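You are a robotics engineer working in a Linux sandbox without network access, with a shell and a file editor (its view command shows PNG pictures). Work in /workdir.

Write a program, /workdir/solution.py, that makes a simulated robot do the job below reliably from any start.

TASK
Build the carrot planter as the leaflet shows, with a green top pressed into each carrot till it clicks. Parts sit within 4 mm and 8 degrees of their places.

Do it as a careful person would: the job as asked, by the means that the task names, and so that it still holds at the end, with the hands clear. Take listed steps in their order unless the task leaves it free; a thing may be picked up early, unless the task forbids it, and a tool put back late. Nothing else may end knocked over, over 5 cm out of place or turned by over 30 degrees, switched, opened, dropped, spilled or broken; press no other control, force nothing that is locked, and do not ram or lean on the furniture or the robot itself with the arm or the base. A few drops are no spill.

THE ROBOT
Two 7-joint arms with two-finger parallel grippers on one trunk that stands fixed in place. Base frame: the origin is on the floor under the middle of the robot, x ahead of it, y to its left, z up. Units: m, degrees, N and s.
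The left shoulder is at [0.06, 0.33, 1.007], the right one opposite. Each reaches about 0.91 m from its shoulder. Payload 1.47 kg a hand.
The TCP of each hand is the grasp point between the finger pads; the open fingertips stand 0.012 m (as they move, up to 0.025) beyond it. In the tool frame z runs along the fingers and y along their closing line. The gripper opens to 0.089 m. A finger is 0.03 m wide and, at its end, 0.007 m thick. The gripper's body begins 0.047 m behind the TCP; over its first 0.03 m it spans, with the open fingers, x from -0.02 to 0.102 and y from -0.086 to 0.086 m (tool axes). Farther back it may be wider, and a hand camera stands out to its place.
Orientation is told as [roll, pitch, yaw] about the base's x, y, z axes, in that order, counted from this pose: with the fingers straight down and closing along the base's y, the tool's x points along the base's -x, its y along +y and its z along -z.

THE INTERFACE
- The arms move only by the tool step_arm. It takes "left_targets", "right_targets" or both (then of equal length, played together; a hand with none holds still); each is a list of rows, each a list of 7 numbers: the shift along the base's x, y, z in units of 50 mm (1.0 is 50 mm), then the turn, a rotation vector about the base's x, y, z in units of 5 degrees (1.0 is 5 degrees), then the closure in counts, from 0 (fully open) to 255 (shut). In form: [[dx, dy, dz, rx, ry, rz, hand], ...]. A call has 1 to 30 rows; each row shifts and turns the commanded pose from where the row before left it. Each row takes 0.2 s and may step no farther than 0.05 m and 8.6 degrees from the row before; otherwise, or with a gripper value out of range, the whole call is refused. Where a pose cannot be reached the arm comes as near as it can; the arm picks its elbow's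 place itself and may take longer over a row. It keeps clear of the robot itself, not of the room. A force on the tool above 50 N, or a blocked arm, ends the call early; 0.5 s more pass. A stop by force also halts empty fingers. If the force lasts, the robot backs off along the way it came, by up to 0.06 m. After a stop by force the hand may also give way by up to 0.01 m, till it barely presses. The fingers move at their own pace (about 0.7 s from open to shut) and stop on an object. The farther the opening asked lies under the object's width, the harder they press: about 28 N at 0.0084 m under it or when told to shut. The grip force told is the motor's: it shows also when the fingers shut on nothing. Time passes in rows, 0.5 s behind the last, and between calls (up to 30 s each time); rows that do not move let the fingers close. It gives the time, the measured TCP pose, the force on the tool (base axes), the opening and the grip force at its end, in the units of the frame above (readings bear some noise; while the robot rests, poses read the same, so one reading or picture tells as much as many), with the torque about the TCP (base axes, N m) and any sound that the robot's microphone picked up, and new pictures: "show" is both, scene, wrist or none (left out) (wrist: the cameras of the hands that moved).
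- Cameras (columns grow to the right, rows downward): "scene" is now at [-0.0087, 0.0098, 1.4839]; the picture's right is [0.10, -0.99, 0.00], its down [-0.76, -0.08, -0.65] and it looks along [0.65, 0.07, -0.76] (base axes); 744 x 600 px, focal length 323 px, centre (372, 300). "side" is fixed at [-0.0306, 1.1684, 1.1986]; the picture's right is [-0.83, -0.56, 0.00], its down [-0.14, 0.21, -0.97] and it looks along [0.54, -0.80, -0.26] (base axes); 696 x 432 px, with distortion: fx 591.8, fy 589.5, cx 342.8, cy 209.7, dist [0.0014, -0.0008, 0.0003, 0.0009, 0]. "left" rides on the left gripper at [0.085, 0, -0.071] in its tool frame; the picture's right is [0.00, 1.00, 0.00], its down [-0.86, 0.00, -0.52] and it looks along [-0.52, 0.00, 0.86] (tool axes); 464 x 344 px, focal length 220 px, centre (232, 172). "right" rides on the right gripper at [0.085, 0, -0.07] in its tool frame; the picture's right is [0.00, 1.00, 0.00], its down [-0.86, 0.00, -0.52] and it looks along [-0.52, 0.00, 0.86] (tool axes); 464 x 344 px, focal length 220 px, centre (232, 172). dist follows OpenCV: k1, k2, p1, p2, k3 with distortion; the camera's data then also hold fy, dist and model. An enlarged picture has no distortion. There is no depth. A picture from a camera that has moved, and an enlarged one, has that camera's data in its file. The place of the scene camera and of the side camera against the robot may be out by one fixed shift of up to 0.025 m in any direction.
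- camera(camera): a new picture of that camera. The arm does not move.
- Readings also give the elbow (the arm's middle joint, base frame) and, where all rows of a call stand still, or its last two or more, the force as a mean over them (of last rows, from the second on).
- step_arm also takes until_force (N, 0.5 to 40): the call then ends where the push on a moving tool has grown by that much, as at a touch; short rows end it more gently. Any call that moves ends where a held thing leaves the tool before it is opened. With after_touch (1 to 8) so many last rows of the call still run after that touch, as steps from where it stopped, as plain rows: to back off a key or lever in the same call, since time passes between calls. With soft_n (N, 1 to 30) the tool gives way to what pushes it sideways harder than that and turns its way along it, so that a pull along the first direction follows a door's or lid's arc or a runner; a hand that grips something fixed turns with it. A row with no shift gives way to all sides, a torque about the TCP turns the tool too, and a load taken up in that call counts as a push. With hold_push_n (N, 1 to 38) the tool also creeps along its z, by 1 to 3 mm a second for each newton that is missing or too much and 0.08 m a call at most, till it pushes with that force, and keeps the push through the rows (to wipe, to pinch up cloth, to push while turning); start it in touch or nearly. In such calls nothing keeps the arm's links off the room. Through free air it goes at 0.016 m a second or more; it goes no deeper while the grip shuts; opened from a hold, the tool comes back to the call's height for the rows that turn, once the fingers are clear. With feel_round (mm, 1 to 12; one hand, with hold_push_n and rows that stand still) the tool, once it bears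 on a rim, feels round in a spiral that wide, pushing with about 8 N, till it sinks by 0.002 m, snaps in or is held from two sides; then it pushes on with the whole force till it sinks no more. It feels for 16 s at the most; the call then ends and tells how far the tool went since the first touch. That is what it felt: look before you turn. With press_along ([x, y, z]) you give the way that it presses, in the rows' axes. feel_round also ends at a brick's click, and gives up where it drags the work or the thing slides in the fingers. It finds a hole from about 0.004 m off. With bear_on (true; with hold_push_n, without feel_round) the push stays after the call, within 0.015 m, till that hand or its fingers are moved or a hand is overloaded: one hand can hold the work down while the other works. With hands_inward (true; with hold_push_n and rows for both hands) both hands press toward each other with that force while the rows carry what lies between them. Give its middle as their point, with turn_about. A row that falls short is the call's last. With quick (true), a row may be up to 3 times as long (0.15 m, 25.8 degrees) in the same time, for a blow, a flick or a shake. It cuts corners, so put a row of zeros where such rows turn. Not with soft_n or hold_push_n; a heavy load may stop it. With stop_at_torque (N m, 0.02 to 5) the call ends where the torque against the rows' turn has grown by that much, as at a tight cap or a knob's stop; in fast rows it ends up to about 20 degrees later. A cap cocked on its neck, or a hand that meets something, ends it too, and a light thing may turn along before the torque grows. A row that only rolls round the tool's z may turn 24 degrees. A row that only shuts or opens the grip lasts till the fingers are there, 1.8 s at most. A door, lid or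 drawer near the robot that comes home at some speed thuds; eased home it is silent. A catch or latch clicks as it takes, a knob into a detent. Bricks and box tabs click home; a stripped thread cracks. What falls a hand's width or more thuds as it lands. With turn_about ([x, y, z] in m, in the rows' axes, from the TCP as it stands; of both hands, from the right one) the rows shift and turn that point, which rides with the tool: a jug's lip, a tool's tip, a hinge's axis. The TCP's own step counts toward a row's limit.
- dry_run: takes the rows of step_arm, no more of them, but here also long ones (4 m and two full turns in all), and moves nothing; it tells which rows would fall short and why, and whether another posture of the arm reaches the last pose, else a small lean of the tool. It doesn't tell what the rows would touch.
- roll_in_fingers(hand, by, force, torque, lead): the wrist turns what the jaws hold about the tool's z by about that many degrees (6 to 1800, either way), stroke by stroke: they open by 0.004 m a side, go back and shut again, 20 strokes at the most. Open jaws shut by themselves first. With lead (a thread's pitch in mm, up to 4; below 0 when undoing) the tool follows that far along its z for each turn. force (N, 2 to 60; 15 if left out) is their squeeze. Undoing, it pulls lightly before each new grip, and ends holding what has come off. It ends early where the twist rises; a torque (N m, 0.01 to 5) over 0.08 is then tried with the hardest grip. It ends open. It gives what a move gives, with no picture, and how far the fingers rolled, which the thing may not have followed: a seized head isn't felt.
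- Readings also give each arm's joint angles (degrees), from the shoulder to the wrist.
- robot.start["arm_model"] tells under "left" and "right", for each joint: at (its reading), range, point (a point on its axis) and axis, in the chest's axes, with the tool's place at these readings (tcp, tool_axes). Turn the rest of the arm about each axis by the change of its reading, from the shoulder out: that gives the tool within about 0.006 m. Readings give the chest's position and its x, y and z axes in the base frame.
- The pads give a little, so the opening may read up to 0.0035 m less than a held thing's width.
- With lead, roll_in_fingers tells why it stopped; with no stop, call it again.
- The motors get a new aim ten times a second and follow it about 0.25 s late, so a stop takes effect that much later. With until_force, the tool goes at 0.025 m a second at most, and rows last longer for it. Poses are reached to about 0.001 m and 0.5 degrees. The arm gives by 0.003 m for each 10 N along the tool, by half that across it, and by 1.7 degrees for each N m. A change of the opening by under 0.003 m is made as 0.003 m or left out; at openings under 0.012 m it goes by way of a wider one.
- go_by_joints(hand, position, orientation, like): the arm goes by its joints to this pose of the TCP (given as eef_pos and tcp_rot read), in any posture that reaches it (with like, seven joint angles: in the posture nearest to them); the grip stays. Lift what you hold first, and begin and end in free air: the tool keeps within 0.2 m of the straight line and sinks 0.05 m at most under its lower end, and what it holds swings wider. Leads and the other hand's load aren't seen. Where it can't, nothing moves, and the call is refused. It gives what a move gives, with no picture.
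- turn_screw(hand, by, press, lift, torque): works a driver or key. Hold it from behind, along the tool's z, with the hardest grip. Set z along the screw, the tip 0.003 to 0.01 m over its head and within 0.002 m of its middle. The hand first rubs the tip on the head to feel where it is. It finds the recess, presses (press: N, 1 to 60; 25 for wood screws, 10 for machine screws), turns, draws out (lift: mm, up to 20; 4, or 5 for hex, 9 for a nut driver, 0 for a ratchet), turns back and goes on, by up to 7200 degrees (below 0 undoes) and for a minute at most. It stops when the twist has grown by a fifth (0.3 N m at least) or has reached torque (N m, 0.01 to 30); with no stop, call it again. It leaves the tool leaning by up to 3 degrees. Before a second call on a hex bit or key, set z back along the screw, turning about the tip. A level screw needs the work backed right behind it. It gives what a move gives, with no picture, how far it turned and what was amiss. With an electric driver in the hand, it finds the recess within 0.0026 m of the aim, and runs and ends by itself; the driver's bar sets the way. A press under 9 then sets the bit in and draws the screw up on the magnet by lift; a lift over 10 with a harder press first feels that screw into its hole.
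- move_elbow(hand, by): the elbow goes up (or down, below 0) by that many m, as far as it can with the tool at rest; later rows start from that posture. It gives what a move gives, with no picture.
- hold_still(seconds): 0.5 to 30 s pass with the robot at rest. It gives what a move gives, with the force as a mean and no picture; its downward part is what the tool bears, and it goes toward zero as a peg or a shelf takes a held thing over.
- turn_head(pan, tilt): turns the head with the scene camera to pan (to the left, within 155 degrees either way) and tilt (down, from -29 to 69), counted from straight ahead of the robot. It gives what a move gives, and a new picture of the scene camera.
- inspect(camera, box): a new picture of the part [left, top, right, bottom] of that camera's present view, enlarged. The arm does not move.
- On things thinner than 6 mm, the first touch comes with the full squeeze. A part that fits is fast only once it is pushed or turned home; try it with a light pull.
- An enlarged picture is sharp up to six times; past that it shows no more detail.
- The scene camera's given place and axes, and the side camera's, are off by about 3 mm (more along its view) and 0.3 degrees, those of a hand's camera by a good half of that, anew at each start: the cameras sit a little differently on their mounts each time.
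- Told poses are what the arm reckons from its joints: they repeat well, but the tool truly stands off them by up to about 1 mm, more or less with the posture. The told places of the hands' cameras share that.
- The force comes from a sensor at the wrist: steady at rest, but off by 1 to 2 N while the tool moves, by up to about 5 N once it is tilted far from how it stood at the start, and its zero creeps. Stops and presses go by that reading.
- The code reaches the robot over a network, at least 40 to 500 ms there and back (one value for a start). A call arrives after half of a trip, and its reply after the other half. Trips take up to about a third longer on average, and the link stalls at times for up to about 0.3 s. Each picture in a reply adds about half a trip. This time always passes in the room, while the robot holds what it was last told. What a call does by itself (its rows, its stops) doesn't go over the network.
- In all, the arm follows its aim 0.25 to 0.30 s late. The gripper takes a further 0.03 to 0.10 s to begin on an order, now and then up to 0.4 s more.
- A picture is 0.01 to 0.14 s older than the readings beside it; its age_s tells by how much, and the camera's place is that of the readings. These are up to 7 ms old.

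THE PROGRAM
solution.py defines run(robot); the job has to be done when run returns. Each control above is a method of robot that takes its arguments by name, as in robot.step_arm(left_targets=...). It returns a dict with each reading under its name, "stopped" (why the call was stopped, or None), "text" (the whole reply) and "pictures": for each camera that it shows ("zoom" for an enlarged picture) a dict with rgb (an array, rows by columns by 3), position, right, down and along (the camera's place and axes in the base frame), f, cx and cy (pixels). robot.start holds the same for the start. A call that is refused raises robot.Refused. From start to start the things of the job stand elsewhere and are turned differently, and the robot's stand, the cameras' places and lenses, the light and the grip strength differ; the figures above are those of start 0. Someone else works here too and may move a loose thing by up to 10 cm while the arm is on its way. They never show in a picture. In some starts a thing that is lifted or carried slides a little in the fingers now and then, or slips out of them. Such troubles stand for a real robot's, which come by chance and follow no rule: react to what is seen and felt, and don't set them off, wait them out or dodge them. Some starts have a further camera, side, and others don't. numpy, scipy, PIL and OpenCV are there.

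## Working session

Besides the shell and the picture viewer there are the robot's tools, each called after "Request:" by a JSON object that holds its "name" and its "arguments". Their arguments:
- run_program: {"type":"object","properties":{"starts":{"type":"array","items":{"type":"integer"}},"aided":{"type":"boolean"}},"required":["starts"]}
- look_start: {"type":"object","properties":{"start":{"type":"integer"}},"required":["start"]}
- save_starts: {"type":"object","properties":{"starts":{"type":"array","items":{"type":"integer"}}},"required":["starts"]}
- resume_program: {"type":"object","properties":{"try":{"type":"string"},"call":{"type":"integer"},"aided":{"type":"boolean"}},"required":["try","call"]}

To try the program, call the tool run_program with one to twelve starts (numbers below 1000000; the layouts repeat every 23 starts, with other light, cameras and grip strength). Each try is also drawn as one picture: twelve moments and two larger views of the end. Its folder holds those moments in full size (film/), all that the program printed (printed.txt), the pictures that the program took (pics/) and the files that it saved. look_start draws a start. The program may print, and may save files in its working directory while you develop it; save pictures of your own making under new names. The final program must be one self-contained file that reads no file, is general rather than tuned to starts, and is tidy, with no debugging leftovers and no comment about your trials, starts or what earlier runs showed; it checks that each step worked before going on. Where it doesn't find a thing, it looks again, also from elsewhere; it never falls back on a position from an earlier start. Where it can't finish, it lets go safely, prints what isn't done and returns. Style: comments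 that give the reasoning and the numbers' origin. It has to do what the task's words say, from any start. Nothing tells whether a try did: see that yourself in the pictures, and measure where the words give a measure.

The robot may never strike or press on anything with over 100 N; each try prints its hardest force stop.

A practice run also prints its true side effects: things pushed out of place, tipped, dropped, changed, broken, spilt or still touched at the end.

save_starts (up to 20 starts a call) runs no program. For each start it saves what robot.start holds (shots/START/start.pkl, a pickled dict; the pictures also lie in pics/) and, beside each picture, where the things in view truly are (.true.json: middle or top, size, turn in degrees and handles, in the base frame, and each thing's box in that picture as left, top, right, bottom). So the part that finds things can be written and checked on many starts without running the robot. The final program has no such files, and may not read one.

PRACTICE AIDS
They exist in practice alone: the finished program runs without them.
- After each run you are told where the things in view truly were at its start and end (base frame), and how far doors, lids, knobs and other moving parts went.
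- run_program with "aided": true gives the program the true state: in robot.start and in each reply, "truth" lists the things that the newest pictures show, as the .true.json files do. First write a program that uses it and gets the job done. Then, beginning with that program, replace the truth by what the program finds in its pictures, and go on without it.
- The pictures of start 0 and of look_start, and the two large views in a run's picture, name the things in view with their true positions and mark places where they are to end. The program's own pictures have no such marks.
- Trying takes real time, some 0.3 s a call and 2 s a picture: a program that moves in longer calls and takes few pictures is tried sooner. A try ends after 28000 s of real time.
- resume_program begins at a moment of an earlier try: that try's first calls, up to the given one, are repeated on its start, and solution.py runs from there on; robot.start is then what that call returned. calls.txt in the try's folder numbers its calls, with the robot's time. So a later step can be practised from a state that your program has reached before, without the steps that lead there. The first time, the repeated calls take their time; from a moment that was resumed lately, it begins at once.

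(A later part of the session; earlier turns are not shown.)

```bash
cd /workdir; cut -c1-165 runs/045_start111/printed.txt | head -90; wc -l runs/045_start111/printed.txt
```

```text
  [833] stock sign [  45. -290.   64.] [ 216. -405.   -3.]
833 ASIDE sign [ 216. -405.   -3.] r w42 d2.0 o-7 tilt 19>20 az-110 slide 0 cost 16.5 1320.3
  [838] seen 2v 49/95 sign [ 251.4 -350.9   -2.3] tilt 90.4 share 0.81 moved [0.3 0.4 0.4] [ 1.   0.5 -0.1] err [ 0.23  0.31 -0.05] 90
  [841] short by [0.1 0.3 0.1] [-0.3  0.1  0. ] [0. 0. 0.]
  [842] gripped 41.8 42 [-0.1 -0.2  0.1]
  [843] lifted 41.8
  [850] laid sign [ -93.2 -210.5   32.1] tilt 102.9 share 1.00 moved [0. 0. 0.] [0. 0. 0.] err [-0.11  0.15 -1.38] 103
  [850]    off [28.7 14.1]
850 sign [-149. -184.   18.] r w10 d3.0 o0 tilt 53>50 az0 slide 0 cost 12.7 1354.0
  [854] seen 1v 14/30 sign [ -93.6 -210.5   34.6] tilt 104.1 share 0.97 moved [-0.5 -0.   2.5] [-0.5 -1.2 -0.1] err [-0.23  0.06 -0.27] 103
  [857] short by [  1.1  -0.6 -22.3] [-0.6 -0.8  0.9] [0. 0. 0.]
  [859] short by [ -0.3  -0.6 -21.9] [-0.1 -0.4  0. ] [ 1.5 -1.4  0. ]
  [861] short by [  0.8  -0.5 -20.3] [-0.4 -0.1  0.1] [1.5 1.4 0. ]
Setback: the fingers met something on their way to the sign
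  [889] stock sign [-149. -184.   19.] [-148. -186.   19.]
889 sign [-148. -186.   19.] l w10 d10.0 o0 tilt 42>60 az-0 slide 0 cost 16.1 1405.7
  [894] seen 1v -2/35 sign [ -90.8 -215.    31.1] tilt 101.9 share 0.94 moved [ 1.4 -1.3 -1. ] [-0.2  0.3 -0.2] err [ 1.92 -0.92 -0.42] 102
  [897] short by [-0.   0.3 -0.2] [ 1.1 -0.2  1.4] [0. 0. 0.]
  [898] gripped 9.9 10 [ 1.1 -0.1  1.5]
  [899] lifted 9.9
  [907] in hand 2v 1 sign [  -3.  -146.6   69.3] tilt 2.1 share 0.80 moved [-2.5 -0.   1.5] [-0.   2.  -0.1] err [ 0.29 -0.18 -0.52] 2
  [910] in hand 2v 1 sign [  -0.1 -146.6   43.4] tilt 0.1 share 0.77 moved [-0.2  0.   0.4] [-0.  -0.1 -0.1] err [-0.27  0.07 -0.41] 0
  [914] ENTER True [0. 0.] -4.79 0.2
  [916] down 0.39 0.0 [1.3 0.1 3. ]
  [920] seen 2v 10/63 sign [  -0.4 -147.6   15.2] tilt 0.6 share 0.84 moved [-0.4 -0.6 -0.8] [-0.5  0.3 -0.6] err [-0.08 -0.47 -0.59] 0
  [926] seen 1v -43/43 top [  0. -64.  98.] tilt 0.0 share 0.00 moved [0. 0. 0.] [0. 0. 0.] err
Setback: the top isn't seen in its place
  [954] stock top [  0. -64. 128.] [-86. 133.  12.]
954 top [-86. 133.  12.] l w32 d9.0 o-11 tilt 54>20 az45 slide 0 cost 11.7 1505.8
  [958] seen 2v 84/84 top [-74.4 159.3   3.8] tilt 74.2 share 0.96 moved [-0.1 -0.1  0.4] [ 0.1 -0.6  0.1] err [-0.34  0.53 -0.27] 75
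  [961] short by [ 0.2 -0.5  0.1] [-0.3  0.5  3.1] [1.5 0.  0. ]
  [962] gripped 31.9 32 [-0.5  0.3  3.3]
  [963] lifted 31.9
  [971] in hand 2v 1 top [  2.2 -63.4 137.3] tilt 1.9 share 0.77 moved [ 1.2 -1.7  0.5] [-1.2 -1.5  2.5] err [-0.38  0.46  0.03] 2
  [971]    crown [ -0.1 -64.6 108.2] 0.75
  [971] adapted 0.0
  [974] in hand 2v 1 top [  0.2 -63.4 111.7] tilt 0.1 share 0.74 moved [0.2 0.5 0.1] [-0.1  0.2  0.3] err [-0.42 -0.1   0.44] 0
  [974]    crown [ -0.1 -64.5 108.2] 0.86
  [976] ENTER True [0. 0.] -5.11 0.0
  [977] down 1.78 0.0 [-0.1  0.3  3.2]
  [982] seen 3v 54/113 top [  0.4 -64.5  99.9] tilt 0.4 share 0.86 moved [ 0.4 -0.   1.6] [ 0.3 -0.2 -0.8] err [-0.24  0.62  0.61] 0
  [982] press left 0.44 0.0
  [988] push 8.1 [ 0.3 -0.3 -0.5] [-0.1  0.   2.8]
  [989] push 8.1 [ 0.7 -1.2 -0.6] [-0.4  0.3  5.9]
  [990] push 8.1 [ 1.1 -1.5 -0.8] [-0.4  0.3 10.1]
  [991] push 8.1 [ 1.2 -1.8 -0.9] [-0.6  0.8 12.7]
  [992] push 8.1 [ 1.5 -1.6 -1. ] [-1.4  1.3 15.8]
   TEXT 993 ['heard: snap']
  [993] push 8.1 [ 1.5 -1.4 -1.9] [-1.5  1.5 18.8]
  [999] seen 3v 45/92 top [  0.4 -64.5  98.5] tilt 0.2 share 0.80 moved [ 0.  -0.1 -1.4] [ -0.1   0.1 -43.7] err [-0.26  0.71  0.22] 0
  [1004] seen 1v 14/43 top [  0.5 -64.5  98.6] tilt 0.2 share 1.00 moved [ 0.1 -0.   0.1] [ 0. -0.  0.] err [-0.11  0.7   0.35] 0
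  [1004] seen 1v 12/43 top [  0.3 -22.   98.3] tilt 0.1 share 0.56 moved [0.3 0.  0.3] [-0.   0.1  0. ] err [-0.16  0.12 -0.91] 0
  [1004] seen 1v -43/43 top [ 0. 20. 98.] tilt 0.0 share 0.00 moved [0. 0. 0.] [0. 0. 0.] err
Setback: the top isn't seen in its place
  [1034] stock top [  0.  20. 128.] [ -95. -203.   12.]
1034 SHOVE top [ -95. -203.   12.] by [-9. 38.  0.] t1 turn 6 c8 1629.8
  [1038] seen 2v 85/85 top [-118.  -221.1    7.2] tilt 79.5 share 0.95 moved [-0.3  0.4  1.2] [-0.3  1.4 -0.3] err [-0.14  0.25 -0.68] 80
  [1040] short by [-0.3  0.5 -0.1] [-0.4  0.1  0.4]
  [1044] laid top [-124.7 -211.5    7.6] tilt 93.1 share 1.00 moved [0. 0. 0.] [0. 0. 0.] err [ 0.08  0.79 -0.38] 93
  [1044]    off [21.7 89.8]
1044 SHOVE top [-104. -189.    6.] by [-29. -24.   0.] t4 turn 28 c10 1679.0
  [1049] seen 2v 105/105 top [-125.  -211.3    7. ] tilt 92.6 share 0.95 moved [-0.4  0.1 -0.6] [ 0.6 -0.  -0.3] err [-0.17  0.84 -0.75] 93
  [1051] short by [-0.1  0.  -0.3] [-0.2  0.2  0.2]
  [1055] laid top [-155.  -203.5    7.6] tilt 92.9 share 1.00 moved [0. 0. 0.] [0. 0. 0.] err [ 0.45  0.83 -0.36] 93
  [1055]    off [1.6 7.3]
1055 SHOVE top [-128. -190.    6.] by [-27. -12.   0.] t4 turn 10 c9 1727.7
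  [1059] seen 2v 104/104 top [-155.3 -203.5    7.2] tilt 92.7 share 0.97 moved [-0.3  0.  -0.4] [-1.5 -1.  -0.2] err [ 0.21  0.75 -0.61] 93
  [1061] short by [0.6 0.2 0.6] [-0.3 -0.2  0.5]
  [1065] laid top [-169.6 -211.5    7.5] tilt 93.0 share 1.00 moved [0. 0. 0.] [0. 0. 0.] err [-0.11  0.1  -0.45] 93
  [1065]    off [6.1 4.6]
1065 SHOVE top [-144. -195.    6.] by [-1. 47.  0.] t0 turn 52 c14 1774.3
  [1071] seen 2v 89/89 top [-169.4 -211.7    7.6] tilt 93.2 share 0.97 moved [ 0.2 -0.2  0.1] [-0.5  0.   0.4] err [-0.02  0.07 -0.53] 93
  [1073] short by [0.4 0.2 0.4] [-0.7  0.5  0.8]
  [1077] laid top [-164.9 -172.6    7.7] tilt 93.0 share 1.00 moved [0. 0. 0.] [0. 0. 0.] err [ 0.61 -0.23 -0.27] 93
  [1077]    off [ 8.6 25.8]
1077 SHOVE top [-135. -169.    6.] by [-16. -34.   0.] t0 turn 32 c12 1828.6
  [1083] seen 2v 98/98 top [-165.  -172.8    7.7] tilt 93.8 share 0.89 moved [-0.1 -0.2 -0. ] [-1.3  0.6  0.2] err [ 0.52 -0.36 -0.67] 93
  [1085] short by [0.4 0.3 0.3] [-0.1 -0.3  0.1]
  [1089] laid top [-175.4 -171.2    7.6] tilt 93.0 share 1.00 moved [0. 0. 0.] [0. 0. 0.] err [ 0.26  0.47 -0.37] 93
  [1089]    off [10.7 11.1]
1089 SHOVE top [-146. -179.    6.] by [-59. -22.   0.] t1 turn 70 c15 1881.7
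  [1093] seen 2v 102/102 top [-175.4 -171.     7.4] tilt 93.0 share 0.89 moved [-0.   0.2 -0.2] [ 0.5 -0.2 -0.2] err [ 0.24  0.55 -0.58] 93
  [1095] short by [-0.  -0.3 -0. ] [-0.  -0.3  0.5]
  [1099] laid top [-209.6 -155.1    7.7] tilt 93.1 share 1.00 moved [0. 0. 0.] [0. 0. 0.] err [ 0.6   0.21 -0.39] 93
  [1099]    off [35.9 56.1]
1099 SHOVE top [-183. -170.    6.] by [-3. 24.  0.] t1 turn 23 c14 1931.9
  [1103] seen 2v 102/102 top [-209.5 -155.2    7.7] tilt 93.8 share 0.95 moved [ 0.1 -0.1  0. ] [-0.6  1.1  0.2] err [ 0.68  0.2  -0.72] 93
  [1105] short by [ 0.  -0.4  0.2] [ 0.   0.1 -0.4]
  [1109] laid top [-218.2 -153.1    7.5] tilt 93.1 share 1.00 moved [0. 0. 0.] [0. 0. 0.] err [ 0.58 -0.25 -0.5 ] 93
  [1109]    off [ 9.  12.5]
320 runs/045_start111/printed.txt
```

```bash
cd /workdir && python - <<'E'
import json,cv2,numpy as np,pickle
P=json.load(open('/tmp/p111.json'))
ims=[cv2.putText(cv2.resize(cv2.imread(f),(400,300),interpolation=cv2.INTER_AREA),f"044 {n}",(4,16),0,0.5,(0,0,255),2) for n,t,f in P if 790<=n<=792]
L,V=pickle.load(open('runs/045_start111/log.pkl','rb'))
print([(v['n'],v['camera']) for v in V[:16]])
ims+=[cv2.putText(cv2.resize(cv2.imdecode(np.frombuffer(v['picture']['rgb'],np.uint8),1),(400,300),interpolation=cv2.INTER_AREA),f"045 {v['n']}",(4,16),0,0.5,(0,0,255),2) for v in (V[0],V[3],V[13])]
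cv2.imwrite('/tmp/m.png',np.vstack([np.hstack(ims[:3]),np.hstack(ims[3:])]))
E
```

```text
[(800, 'left'), (801, 'right'), (807, 'scene'), (811, 'left'), (814, 'left'), (816, 'left'), (818, 'left'), (822, 'right'), (824, 'right'), (827, 'right'), (829, 'right'), (831, 'scene'), (832, 'scene'), (833, 'scene'), (837, 'right'), (838, 'scene')]
```

View /tmp/m.png

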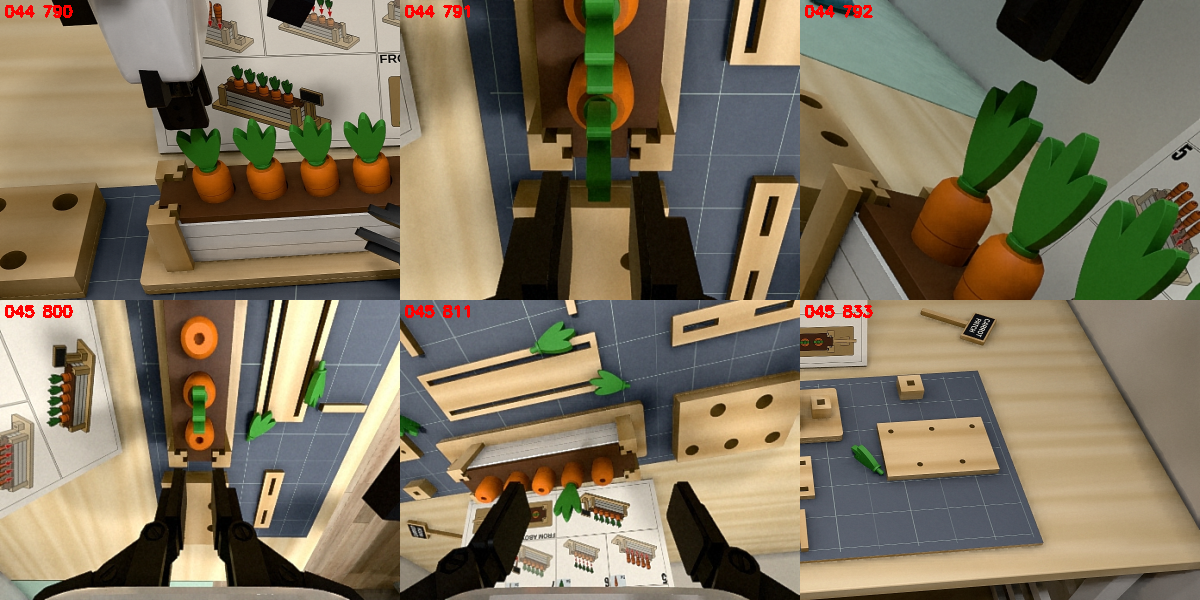

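```bash
cd /workdir; wc -l src/*; ls dev | head -200 | tr '\n' ' '
```

```text
   160 src/10_geometry.py
   141 src/20_arm.py
   233 src/30_models.py
   417 src/40_vision.py
   341 src/50_rig.py
   119 src/55_find.py
   416 src/60_plan.py
   354 src/70_job.py
  2181 total
c1.py c10.py c11.py c12.py c13.py c14.py c15.py c16.py c17.py c18.py c19.py c2.py c20.py c21.py c22.py c23.py c3.py c30.py c31.py c32.py c33.py c34.py c35.py c36.py c37.py c38.py c39.py c4.py c40.py c41.py c42.py c43.py c44.py c45.py c46.py c47.py c48.py c49.py c5.py c50.py c51.py c52.py c53.py c54.py c55.py c56.py c57.py c58.py c59.py c6.py c60.py c61.py c62.py c63.py c64.py c65.py c66.py c67.py c68.py c7.py c8.log c8.py c9.py calls.py colours.pkl d1.py d2.py d3.py d4.py drops1.pkl drops2.pkl drops3.pkl drv_common.py du.py e60.py e61.py e62.py e63.py e64.py e65.py e66.py e67.py e68.py e69.py e70.py e71.py e72.py e73.py e74.py e75.py e76.py e77.py e78.py e79.py e80.py ed.py explore_base.py final_032.py final_044.py fit7.pkl fitkit.py groups7.pkl kin.py layouts.pkl layouts_old.pkl leaflets.pkl leaflets2.pkl lint.py o1.txt ov_arm.py pics.py scene7.pkl sol.py starts.pkl sumry.py t1.py t2.py util.py vpics.py 
```

```bash
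cd /workdir; cat src/70_job.py
```

```text
# ----------------------------------------------------------------------------------------------------------
# Taking a part and putting it in
# ----------------------------------------------------------------------------------------------------------

# The wrist's force reading errs by up to 2 N in motion, so this is the lightest touch that can be told.
TOUCH = 2.5
# Holes and grooves catch a part from just under 1 mm off. A miss is mostly due to the arm's scatter, so the
# middle is tried several times, and only then spots around it.
AROUND = np.vstack([np.zeros((5, 3)), circle(0, 0, 0.8, 0, 6)[[0, 3, 1, 4, 2, 5]], circle(0, 0, 1.8, 0, 12)[1::2]])


def settle(rig, hand, T):
    if not rig.glide(hand, T, 5, until_force=8):
        raise Setback(f"the {hand} hand met something")


def go_to(rig, hand, chain, opening):
    """Takes a hand, with its jaws set, to the first of some postures."""
    rig.make_room(hand, chain)
    rig.jaws(hand, opening)
    rig.travel(hand, chain[0])


def look_again(rig, hand, part):
    """A last close look before a part is touched, since someone may have moved it."""
    points = apply(part.T, part.kind.points)
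    expected = raised(part.T, max(0, np.max(ground(points, -3) - points[:, 2])))
    views = look_at(rig, (hand, "scene"), points)
    if not recognise(rig, part, views, spread((2, 2, 0.5), (1, 1, 4)), expected):
        found = search(part.kind, views, rig.others(part), [part.T])
        part.T, part.doubtful = part.T if found is None else found, True
        raise Setback(f"the {part.kind.name} is not where it was")


def look_after(rig, hand, part, expected):
    """Finds how a part has come to lie that the hand has just left."""
    views = look_at(rig, (hand, "scene"), apply(expected, part.kind.points))
    found = search(part.kind, views, rig.others(part), [expected])
    part.T = expected if found is None else found
    if found is None:
        raise Setback(f"the {part.kind.name} isn't seen where it was left")
    note("laid", part, part.T, 1); say("   off", np.round(difference(part.T, expected), 1))


def shove(rig, move):
    """Nudges a part out of a corner with the shut fingertips. A part this light slides with well under 5 N."""
    part, hand, planned, tip = move.part, move.hand, move.part.T, apply(move.start, fingertip(0) * EZ)
    go_to(rig, hand, move.chain, 0)
    look_again(rig, hand, part)
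    part.shoves += 1
    start = pose((apply(part.T @ inv(planned), tip) - tip) * (1, 1, 0)) @ move.start
    settle(rig, hand, backed(start, 35))
    rig.glide(hand, start, 1.6, until_force=TOUCH)
    say("short by", (inv(start) @ rig.tool(hand))[:3, 3].round(1), rig.force(hand).round(1))
    if difference(rig.tool(hand), start)[0] < 3:
        rig.glide(hand, pose(move.stroke) @ start, 2.5, until_force=5)
    settle(rig, hand, backed(pose(-5 * unit(move.stroke)) @ rig.aim(hand), APPROACH))
    look_after(rig, hand, part, move.goal)


def take(rig, move):
    """Grasps and lifts the part. Returns False, with nothing touched, if a closer look calls for another grasp."""
    part, hand, pinch = move.part, move.hand, move.pinch
    go_to(rig, hand, np.vstack(move.chains), pinch.width + 2 * pinch.play)
    look_again(rig, hand, part)
    lying = levelled(part) @ move.turn
    # The grasp may shift a little on the pads if the hand has more room so, or has met something.
    shifts = np.array(list(itertools.product((0, -1.5, 1.5), (0, -0.7, 0.7, -1.4, 1.4), (0, -1))))
    tools = lying @ move.grasp @ pose(shifts)
    costs = tightness(tools, pinch.width, pinch.play, rig.scenery(part)) + np.abs(shifts) @ (0.6, 0.9, 1.2)
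    if costs.min() == np.inf:
        return False
    settle(rig, hand, backed(tools[costs.argmin()], 30))
    for _ in range(3):
        tool = tools[costs.argmin()]
        settle(rig, hand, backed(tool, 22))
        unloaded = rig.force(hand)
        rig.glide(hand, tool, 1.6, until_force=TOUCH)
        say("short by", (inv(tool) @ rig.tool(hand))[:3, 3].round(1), rig.force(hand).round(1), shifts[costs.argmin()])
        if difference(rig.tool(hand), tool)[0] < 3:
            break
        away = (tools - tool)[:, :2, 3]
        costs += 4 * ramp(np.linalg.norm(away, axis=1), 2, 0.5) - away @ (rig.force(hand) - unloaded)[:2]
    else:
        raise Setback(f"the fingers met something on their way to the {part.kind.name}")
    rig.jaws(hand, 0)
    say("gripped", rig.opening(hand), pinch.width, rig.force(hand).round(1))
    # The pads give by up to 3.5 mm.
    if not max(EMPTY, pinch.width - 4.5) < rig.opening(hand) < pinch.width + 3:
        rig.jaws(hand, pinch.width + 2 * pinch.play)
        raise Setback(f"the jaws haven't closed well on the {part.kind.name}")
    rig.held[hand], rig.snapped, move.origin = (part, inv(rig.tool(hand)) @ lying), False, lying
    if not rig.glide(hand, raised(tool, LIFT), 5, until_force=20):
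        raise Setback(f"the {part.kind.name} is stuck")
    say("lifted", rig.opening(hand))
    if gaps(part.solids, KIT.solids) < 3:
        rig.lower(hand, -30, 5, until_force=20)
    return True


def measure(rig, move, slack):
    """Finds how the part sits in the hand, if it has shifted by about `slack`; else by searching more widely.

    It may slide along the pads and turn about their closing line. Flat faces can't rock between them.
    """
    part, hand = move.part, move.hand
    views = look_at(rig, CAMERAS, apply(part.T, part.kind.points))
    R, pivot, results = np.kron(np.eye(2), rig.tool(hand)[:3, :3]), apply(part.T, move.pinch.spot), []
    for size in (slack, 3 * slack, 7):
        rock = 0.15 if move.pinch.flat else size
        prior = R @ spread((size, 0.5, size), (rock, 2.5 * size, rock)) @ R.T
        results.append(fit(part.kind, part.T, views, rig.scenery(part), prior, pivot))
        if results[-1][2] > 0.65:
            break
    T, _, share = max(results, key=lambda result: result[2])
    note(f"in hand {len(views)}v {len(results)}", part, T, share)
    if share < 0.4:
        raise Setback(f"the {part.kind.name} can't be made out in the hand")
    part.T, rig.held[hand] = T, (part, inv(rig.tool(hand)) @ T)
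    if part.kind is TOP:
        # A carrot stands loosely, so its hole is measured in the same views.
        carrot = rig.occupant(PLACES[CARROT][[place is move.place for place in PLACES[TOP]].index(True)])
        T, _, share = fit(CARROT, carrot.place, views, rig.scenery(carrot), spread((1, 1, 0.5), 0.6))
        say("   crown", apply(T, 100 * EZ).round(1), share)
        if share > 0.5:
            move.goal = pose(apply(T, 100 * EZ) - 10 * EZ, move.goal[:3, :3])


def enter(rig, move, offset):
    """Lowers the part into its place by feel. Returns False if it meets something on the way."""
    part, hand, entry = move.part, move.hand, HANDLING[move.part.kind].entry
    goal, seat = pose(offset) @ move.goal, rig.held[hand][1]
    heights = part.kind.corners @ goal[2, :3]
    foot = part.kind.corners[heights < heights.min() + 0.5]

    def height():
        return (part.T - goal)[2] @ np.append(foot.mean(0), 1)

    rig.trim(hand, raised(goal, entry + 2) @ inv(seat), apply(seat, foot))
    unloaded = rig.force(hand)[2]
    free = rig.lower(hand, height() - entry + 4.5, 0.6, until_force=TOUCH)
    say("ENTER", free, offset[:2].round(1), height() - entry, rig.force(hand)[2] - unloaded)
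    if not free or rig.force(hand)[2] > unloaded + 1.2:
        return False
    # If the hand goes all the way down, it aims a little deeper, in order to feel the bottom.
    for force in (4, 8):
        if height() < move.slide + 6 or rig.glide(hand, raised(goal, move.slide + 4) @ inv(seat), 3, until_force=force):
            rig.glide(hand, raised(goal, move.slide or -3) @ inv(seat), 0.8, until_force=force)
        say("down", height(), move.slide, rig.force(hand).round(1))
        if height() < move.slide + 3.5:
            return True
    return False


def let_go(rig, hand, release):
    """Opens each finger by `release` and draws the hand back."""
    rig.held.clear()
    rig.jaws(hand, rig.opening(hand) + 1 + 2 * release)
    settle(rig, hand, backed(rig.aim(hand), APPROACH))


def put(rig, move):
    """Carries the part to its place and lowers it in, while the free hand watches from the side."""
    part, hand, handling = move.part, move.hand, HANDLING[move.part.kind]
    rig.travel(hand, move.chains[1][2])
    # The hand's own camera tells least about what lies square to the closing line.
    closing, mouth = rig.tool(hand)[:3, 1], move.place[:3, 3] + handling.entry * EZ
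    rig.aim_camera(OTHER[hand], mouth + np.outer((3, HOVER), EZ), 260,
                   lambda outward: 6 * (1 - np.abs(outward @ closing)), (part,))
    measure(rig, move, 2.5)
    snapshot(rig)
    for offset in AROUND:
        for _ in range(3):
            if np.max(difference(inv(rig.held[hand][1]), move.grasp)) > 2.5:
                adapt(rig, move)
                say("adapted", move.slide)
            above = raised(pose(offset) @ move.goal, handling.entry + 3)
            if difference(above, part.T)[1] > 20:
                rig.lower(hand, -10, 5)
                rig.travel(hand, move.chains[1][2])
            rig.glide(hand, above @ inv(rig.held[hand][1]), 4, until_force=4)
            measure(rig, move, 0.8)
            if np.max(difference(above, part.T)) < 2.5:
                break
        if difference(above, part.T)[0] > 6:
            raise Setback(f"something is in the way of the {part.kind.name}")
        if enter(rig, move, offset):
            break
        rig.lower(hand, part.middle[2] - apply(above, part.kind.middle)[2], 5)
    else:
        raise Setback(f"the {part.kind.name} doesn't go in")
    let_go(rig, hand, handling.release)
    part.T = move.goal
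    confirm(rig, part, look_at(rig, CAMERAS, apply(part.T, part.kind.points)), move.goal)


def set_down(rig, hand, tool, release):
    """Lowers the hand toward a pose until the part touches, and lets go."""
    if rig.glide(hand, raised(tool, 12), 5, until_force=4):
        rig.glide(hand, tool, 1.6, until_force=TOUCH)
    let_go(rig, hand, release)


def lay(rig, move):
    """Puts the part down on a free spot and looks how it has come to lie."""
    part, hand = move.part, move.hand
    rig.travel(hand, move.chains[1][2])
    set_down(rig, hand, raised(move.goal @ move.grasp, move.slide), 4)
    look_after(rig, hand, part, move.goal)


def press(rig, top):
    """Takes a top by its faces, which turns it into line, and pushes on its collar with the fingertips."""
    # The jaws must close across the planter, so the hand can only lean along it. Until the click, the collar ends
    # 15 mm above the place, and the fingertips have to pass over it.
    R = np.vstack(rot(EX, np.arange(-40, 41, 10))[:, None] @ [axes(-EZ, side * EY) for side in (-1, 1)])
    heights = 18 + 7 * np.abs(R[:, 1, 2] / R[:, 2, 2])
    tools, obstacles = backed(top.place @ pose(heights[:, None] * EZ, R), fingertip(8)), rig.scenery(top)
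    costs, options = tightness(tools, 8, 17, obstacles) + tightness(tools, 8, 0, obstacles), []
    for hand, i in itertools.product(HANDS, np.flatnonzero(costs < np.inf)):
        chain, cost = way_cost(rig, hand, tools[i], 10, 42, obstacles, rig.joints(hand))
        options.append((costs[i] + cost + len(top.tries) * RANDOM.random(), hand, tools[i], chain))
    cost, hand, tool, chain = min(options, key=lambda option: option[0], default=(np.inf,) * 4)
    if cost == np.inf:
        raise Setback("no hand can press the top")
    top.tries.append((hand, None))
    say("press", hand, cost, angle(tool[:3, 2], -EZ))
    go_to(rig, hand, chain, 42)
    settle(rig, hand, tool)
    rig.jaws(hand, 0)
    if not 4 < rig.opening(hand) < 11:
        top.place, top.doubtful = None, rig.opening(hand) < EMPTY
        raise Setback(f"the jaws shut to {rig.opening(hand):.0f} mm on the top")
    # The arm is springy, so the push grows by a few newtons a step, to beyond the 35 N that a push fit may need.
    # It also bends sideways under the load, which is evened out by giving way to the sideways force.
    unloaded, push = rig.force(hand), np.zeros(3)
    for _ in range(25):
        if rig.snapped or push[2] > 39:
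            top.clicked = True
            break
        rig.glide(hand, pose([*(0.3 * push[:2]), -2.5]) @ rig.aim(hand), 1.3)
        push = rig.force(hand) - unloaded
        say("push", rig.opening(hand), (rig.tool(hand) - tool)[:3, 3].round(1), push.round(1))
    rig.glide(hand, pose(np.append(tool[:2, 3], rig.tool(hand)[2, 3]), tool[:3, :3]), 3)
    let_go(rig, hand, 4)
    confirm(rig, top, look_at(rig, CAMERAS, apply(top.place, TOP.points)), top.place)
    if not top.clicked:
        raise Setback("the top hasn't clicked home")


# ----------------------------------------------------------------------------------------------------------
# The job
# ----------------------------------------------------------------------------------------------------------

def withdraw(rig, hand):
    """Brings a hand out into free air: upward if it holds a part, else opened and the way that has most room."""
    if hand in rig.held:
        for _ in range(5):
            if gaps(rig.held[hand][0].solids, rig.scenery(rig.held[hand][0])) < 12:
                rig.lower(hand, -20, 5, until_force=20)
        return
    if rig.closure[hand] == 255:
        rig.jaws(hand, rig.opening(hand) + 7)
    tool, solids = rig.tool(hand), hand_solids(rig.opening(hand))
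    if gaps(placed(tool, solids), rig.scenery()) < 15:
        ways = np.array([np.linspace(tool, end, 6) for end in (backed(tool, APPROACH), raised(tool, APPROACH))])
        rig.glide(hand, ways[gaps(placed(ways, solids), rig.scenery(), 1).sum(1).argmax(), -1], 5, until_force=15)


def free_hands(rig, move):
    """After a setback: a part that is still held goes back to where it was taken from."""
    for hand in HANDS:
        withdraw(rig, hand)
    if rig.held:
        rig.travel(move.hand, move.chains[0][2])
        set_down(rig, move.hand, move.origin @ inv(rig.held[move.hand][1]), move.pinch.play)


def loose_tops(rig):
    return [part for part in rig.parts if part.kind is TOP and part.place is not None and not part.clicked]


def check_planter(rig):
    """Takes the hands away and looks whether the tops and the sign still stand in their places."""
    for hand in HANDS:
        rig.rest(hand)
    views = [rig.photograph("scene", rectangle(0, -30, 40, 150, 110))]
    for part in rig.parts:
        if part.kind in (TOP, SIGN):
            # One view tells little about depth, so the fit may hardly move the part: it is there or it isn't.
            confirm(rig, part, views, part.T, 0.3)


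def build(rig):
    """Does one step after the other. After any setback it frees the hands and looks at everything afresh."""
    move, setbacks, unsure = None, 0, True
    unsure = UNSURE or not RESUME  # dev
    # The 16 parts take about 25 moves, counting those that are laid aside first.
    for _ in range(100):
        try:
            if unsure:
                free_hands(rig, move)
                if setbacks > 24:
                    return
                take_stock(rig, min(setbacks / 3, 1))
                unsure = False
            snapshot(rig)
            for top in loose_tops(rig):
                press(rig, top)
                snapshot(rig)
            if not open_places(rig):
                check_planter(rig)
                return
            kind = open_places(rig)[0][0]
            move = choose(rig, kind)
            if not move:
                for part in rig.parts:
                    part.tries.clear()
                raise Setback(f"no {kind.name} is seen that can be taken")
            announce(rig, move)
            move.part.tries.append((move.hand, move.pinch))
            if isinstance(move, Shove):
                shove(rig, move)
            elif take(rig, move):
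                (lay if move.place is None else put)(rig, move)
            else:
                continue
            move.part.tries.clear()
        except Setback as setback:
            print(f"Setback: {setback}")
            unsure, setbacks = True, setbacks + 1


def clear_away(rig):
    """Sets down what is still held, on whatever is under it, and folds the arms up."""
    for hand in list(rig.held):
        rig.lower(hand, rig.tool(hand)[2, 3] - TABLE_Z, 3, until_force=TOUCH)
        let_go(rig, hand, 4)
    for hand in HANDS:
        rig.rest(hand)


def run(robot):
    rig = Rig(robot, [Part(kind, pose(SLOTS[kind][i]) if kind in SLOTS else None)
                      for kind, places in PLACES.items() for i in range(len(places))])
    try:
        find_kit(rig)
        build(rig)
        clear_away(rig)
    except Setback as setback:
        print(f"Stopped: {setback}")
    undone = [f"{kind.name} not put in" for kind, _ in open_places(rig)]
    undone += ["top not pressed home"] * len(loose_tops(rig))
    print("Not done: " + ", ".join(undone) if undone else "The planter is built.")
```

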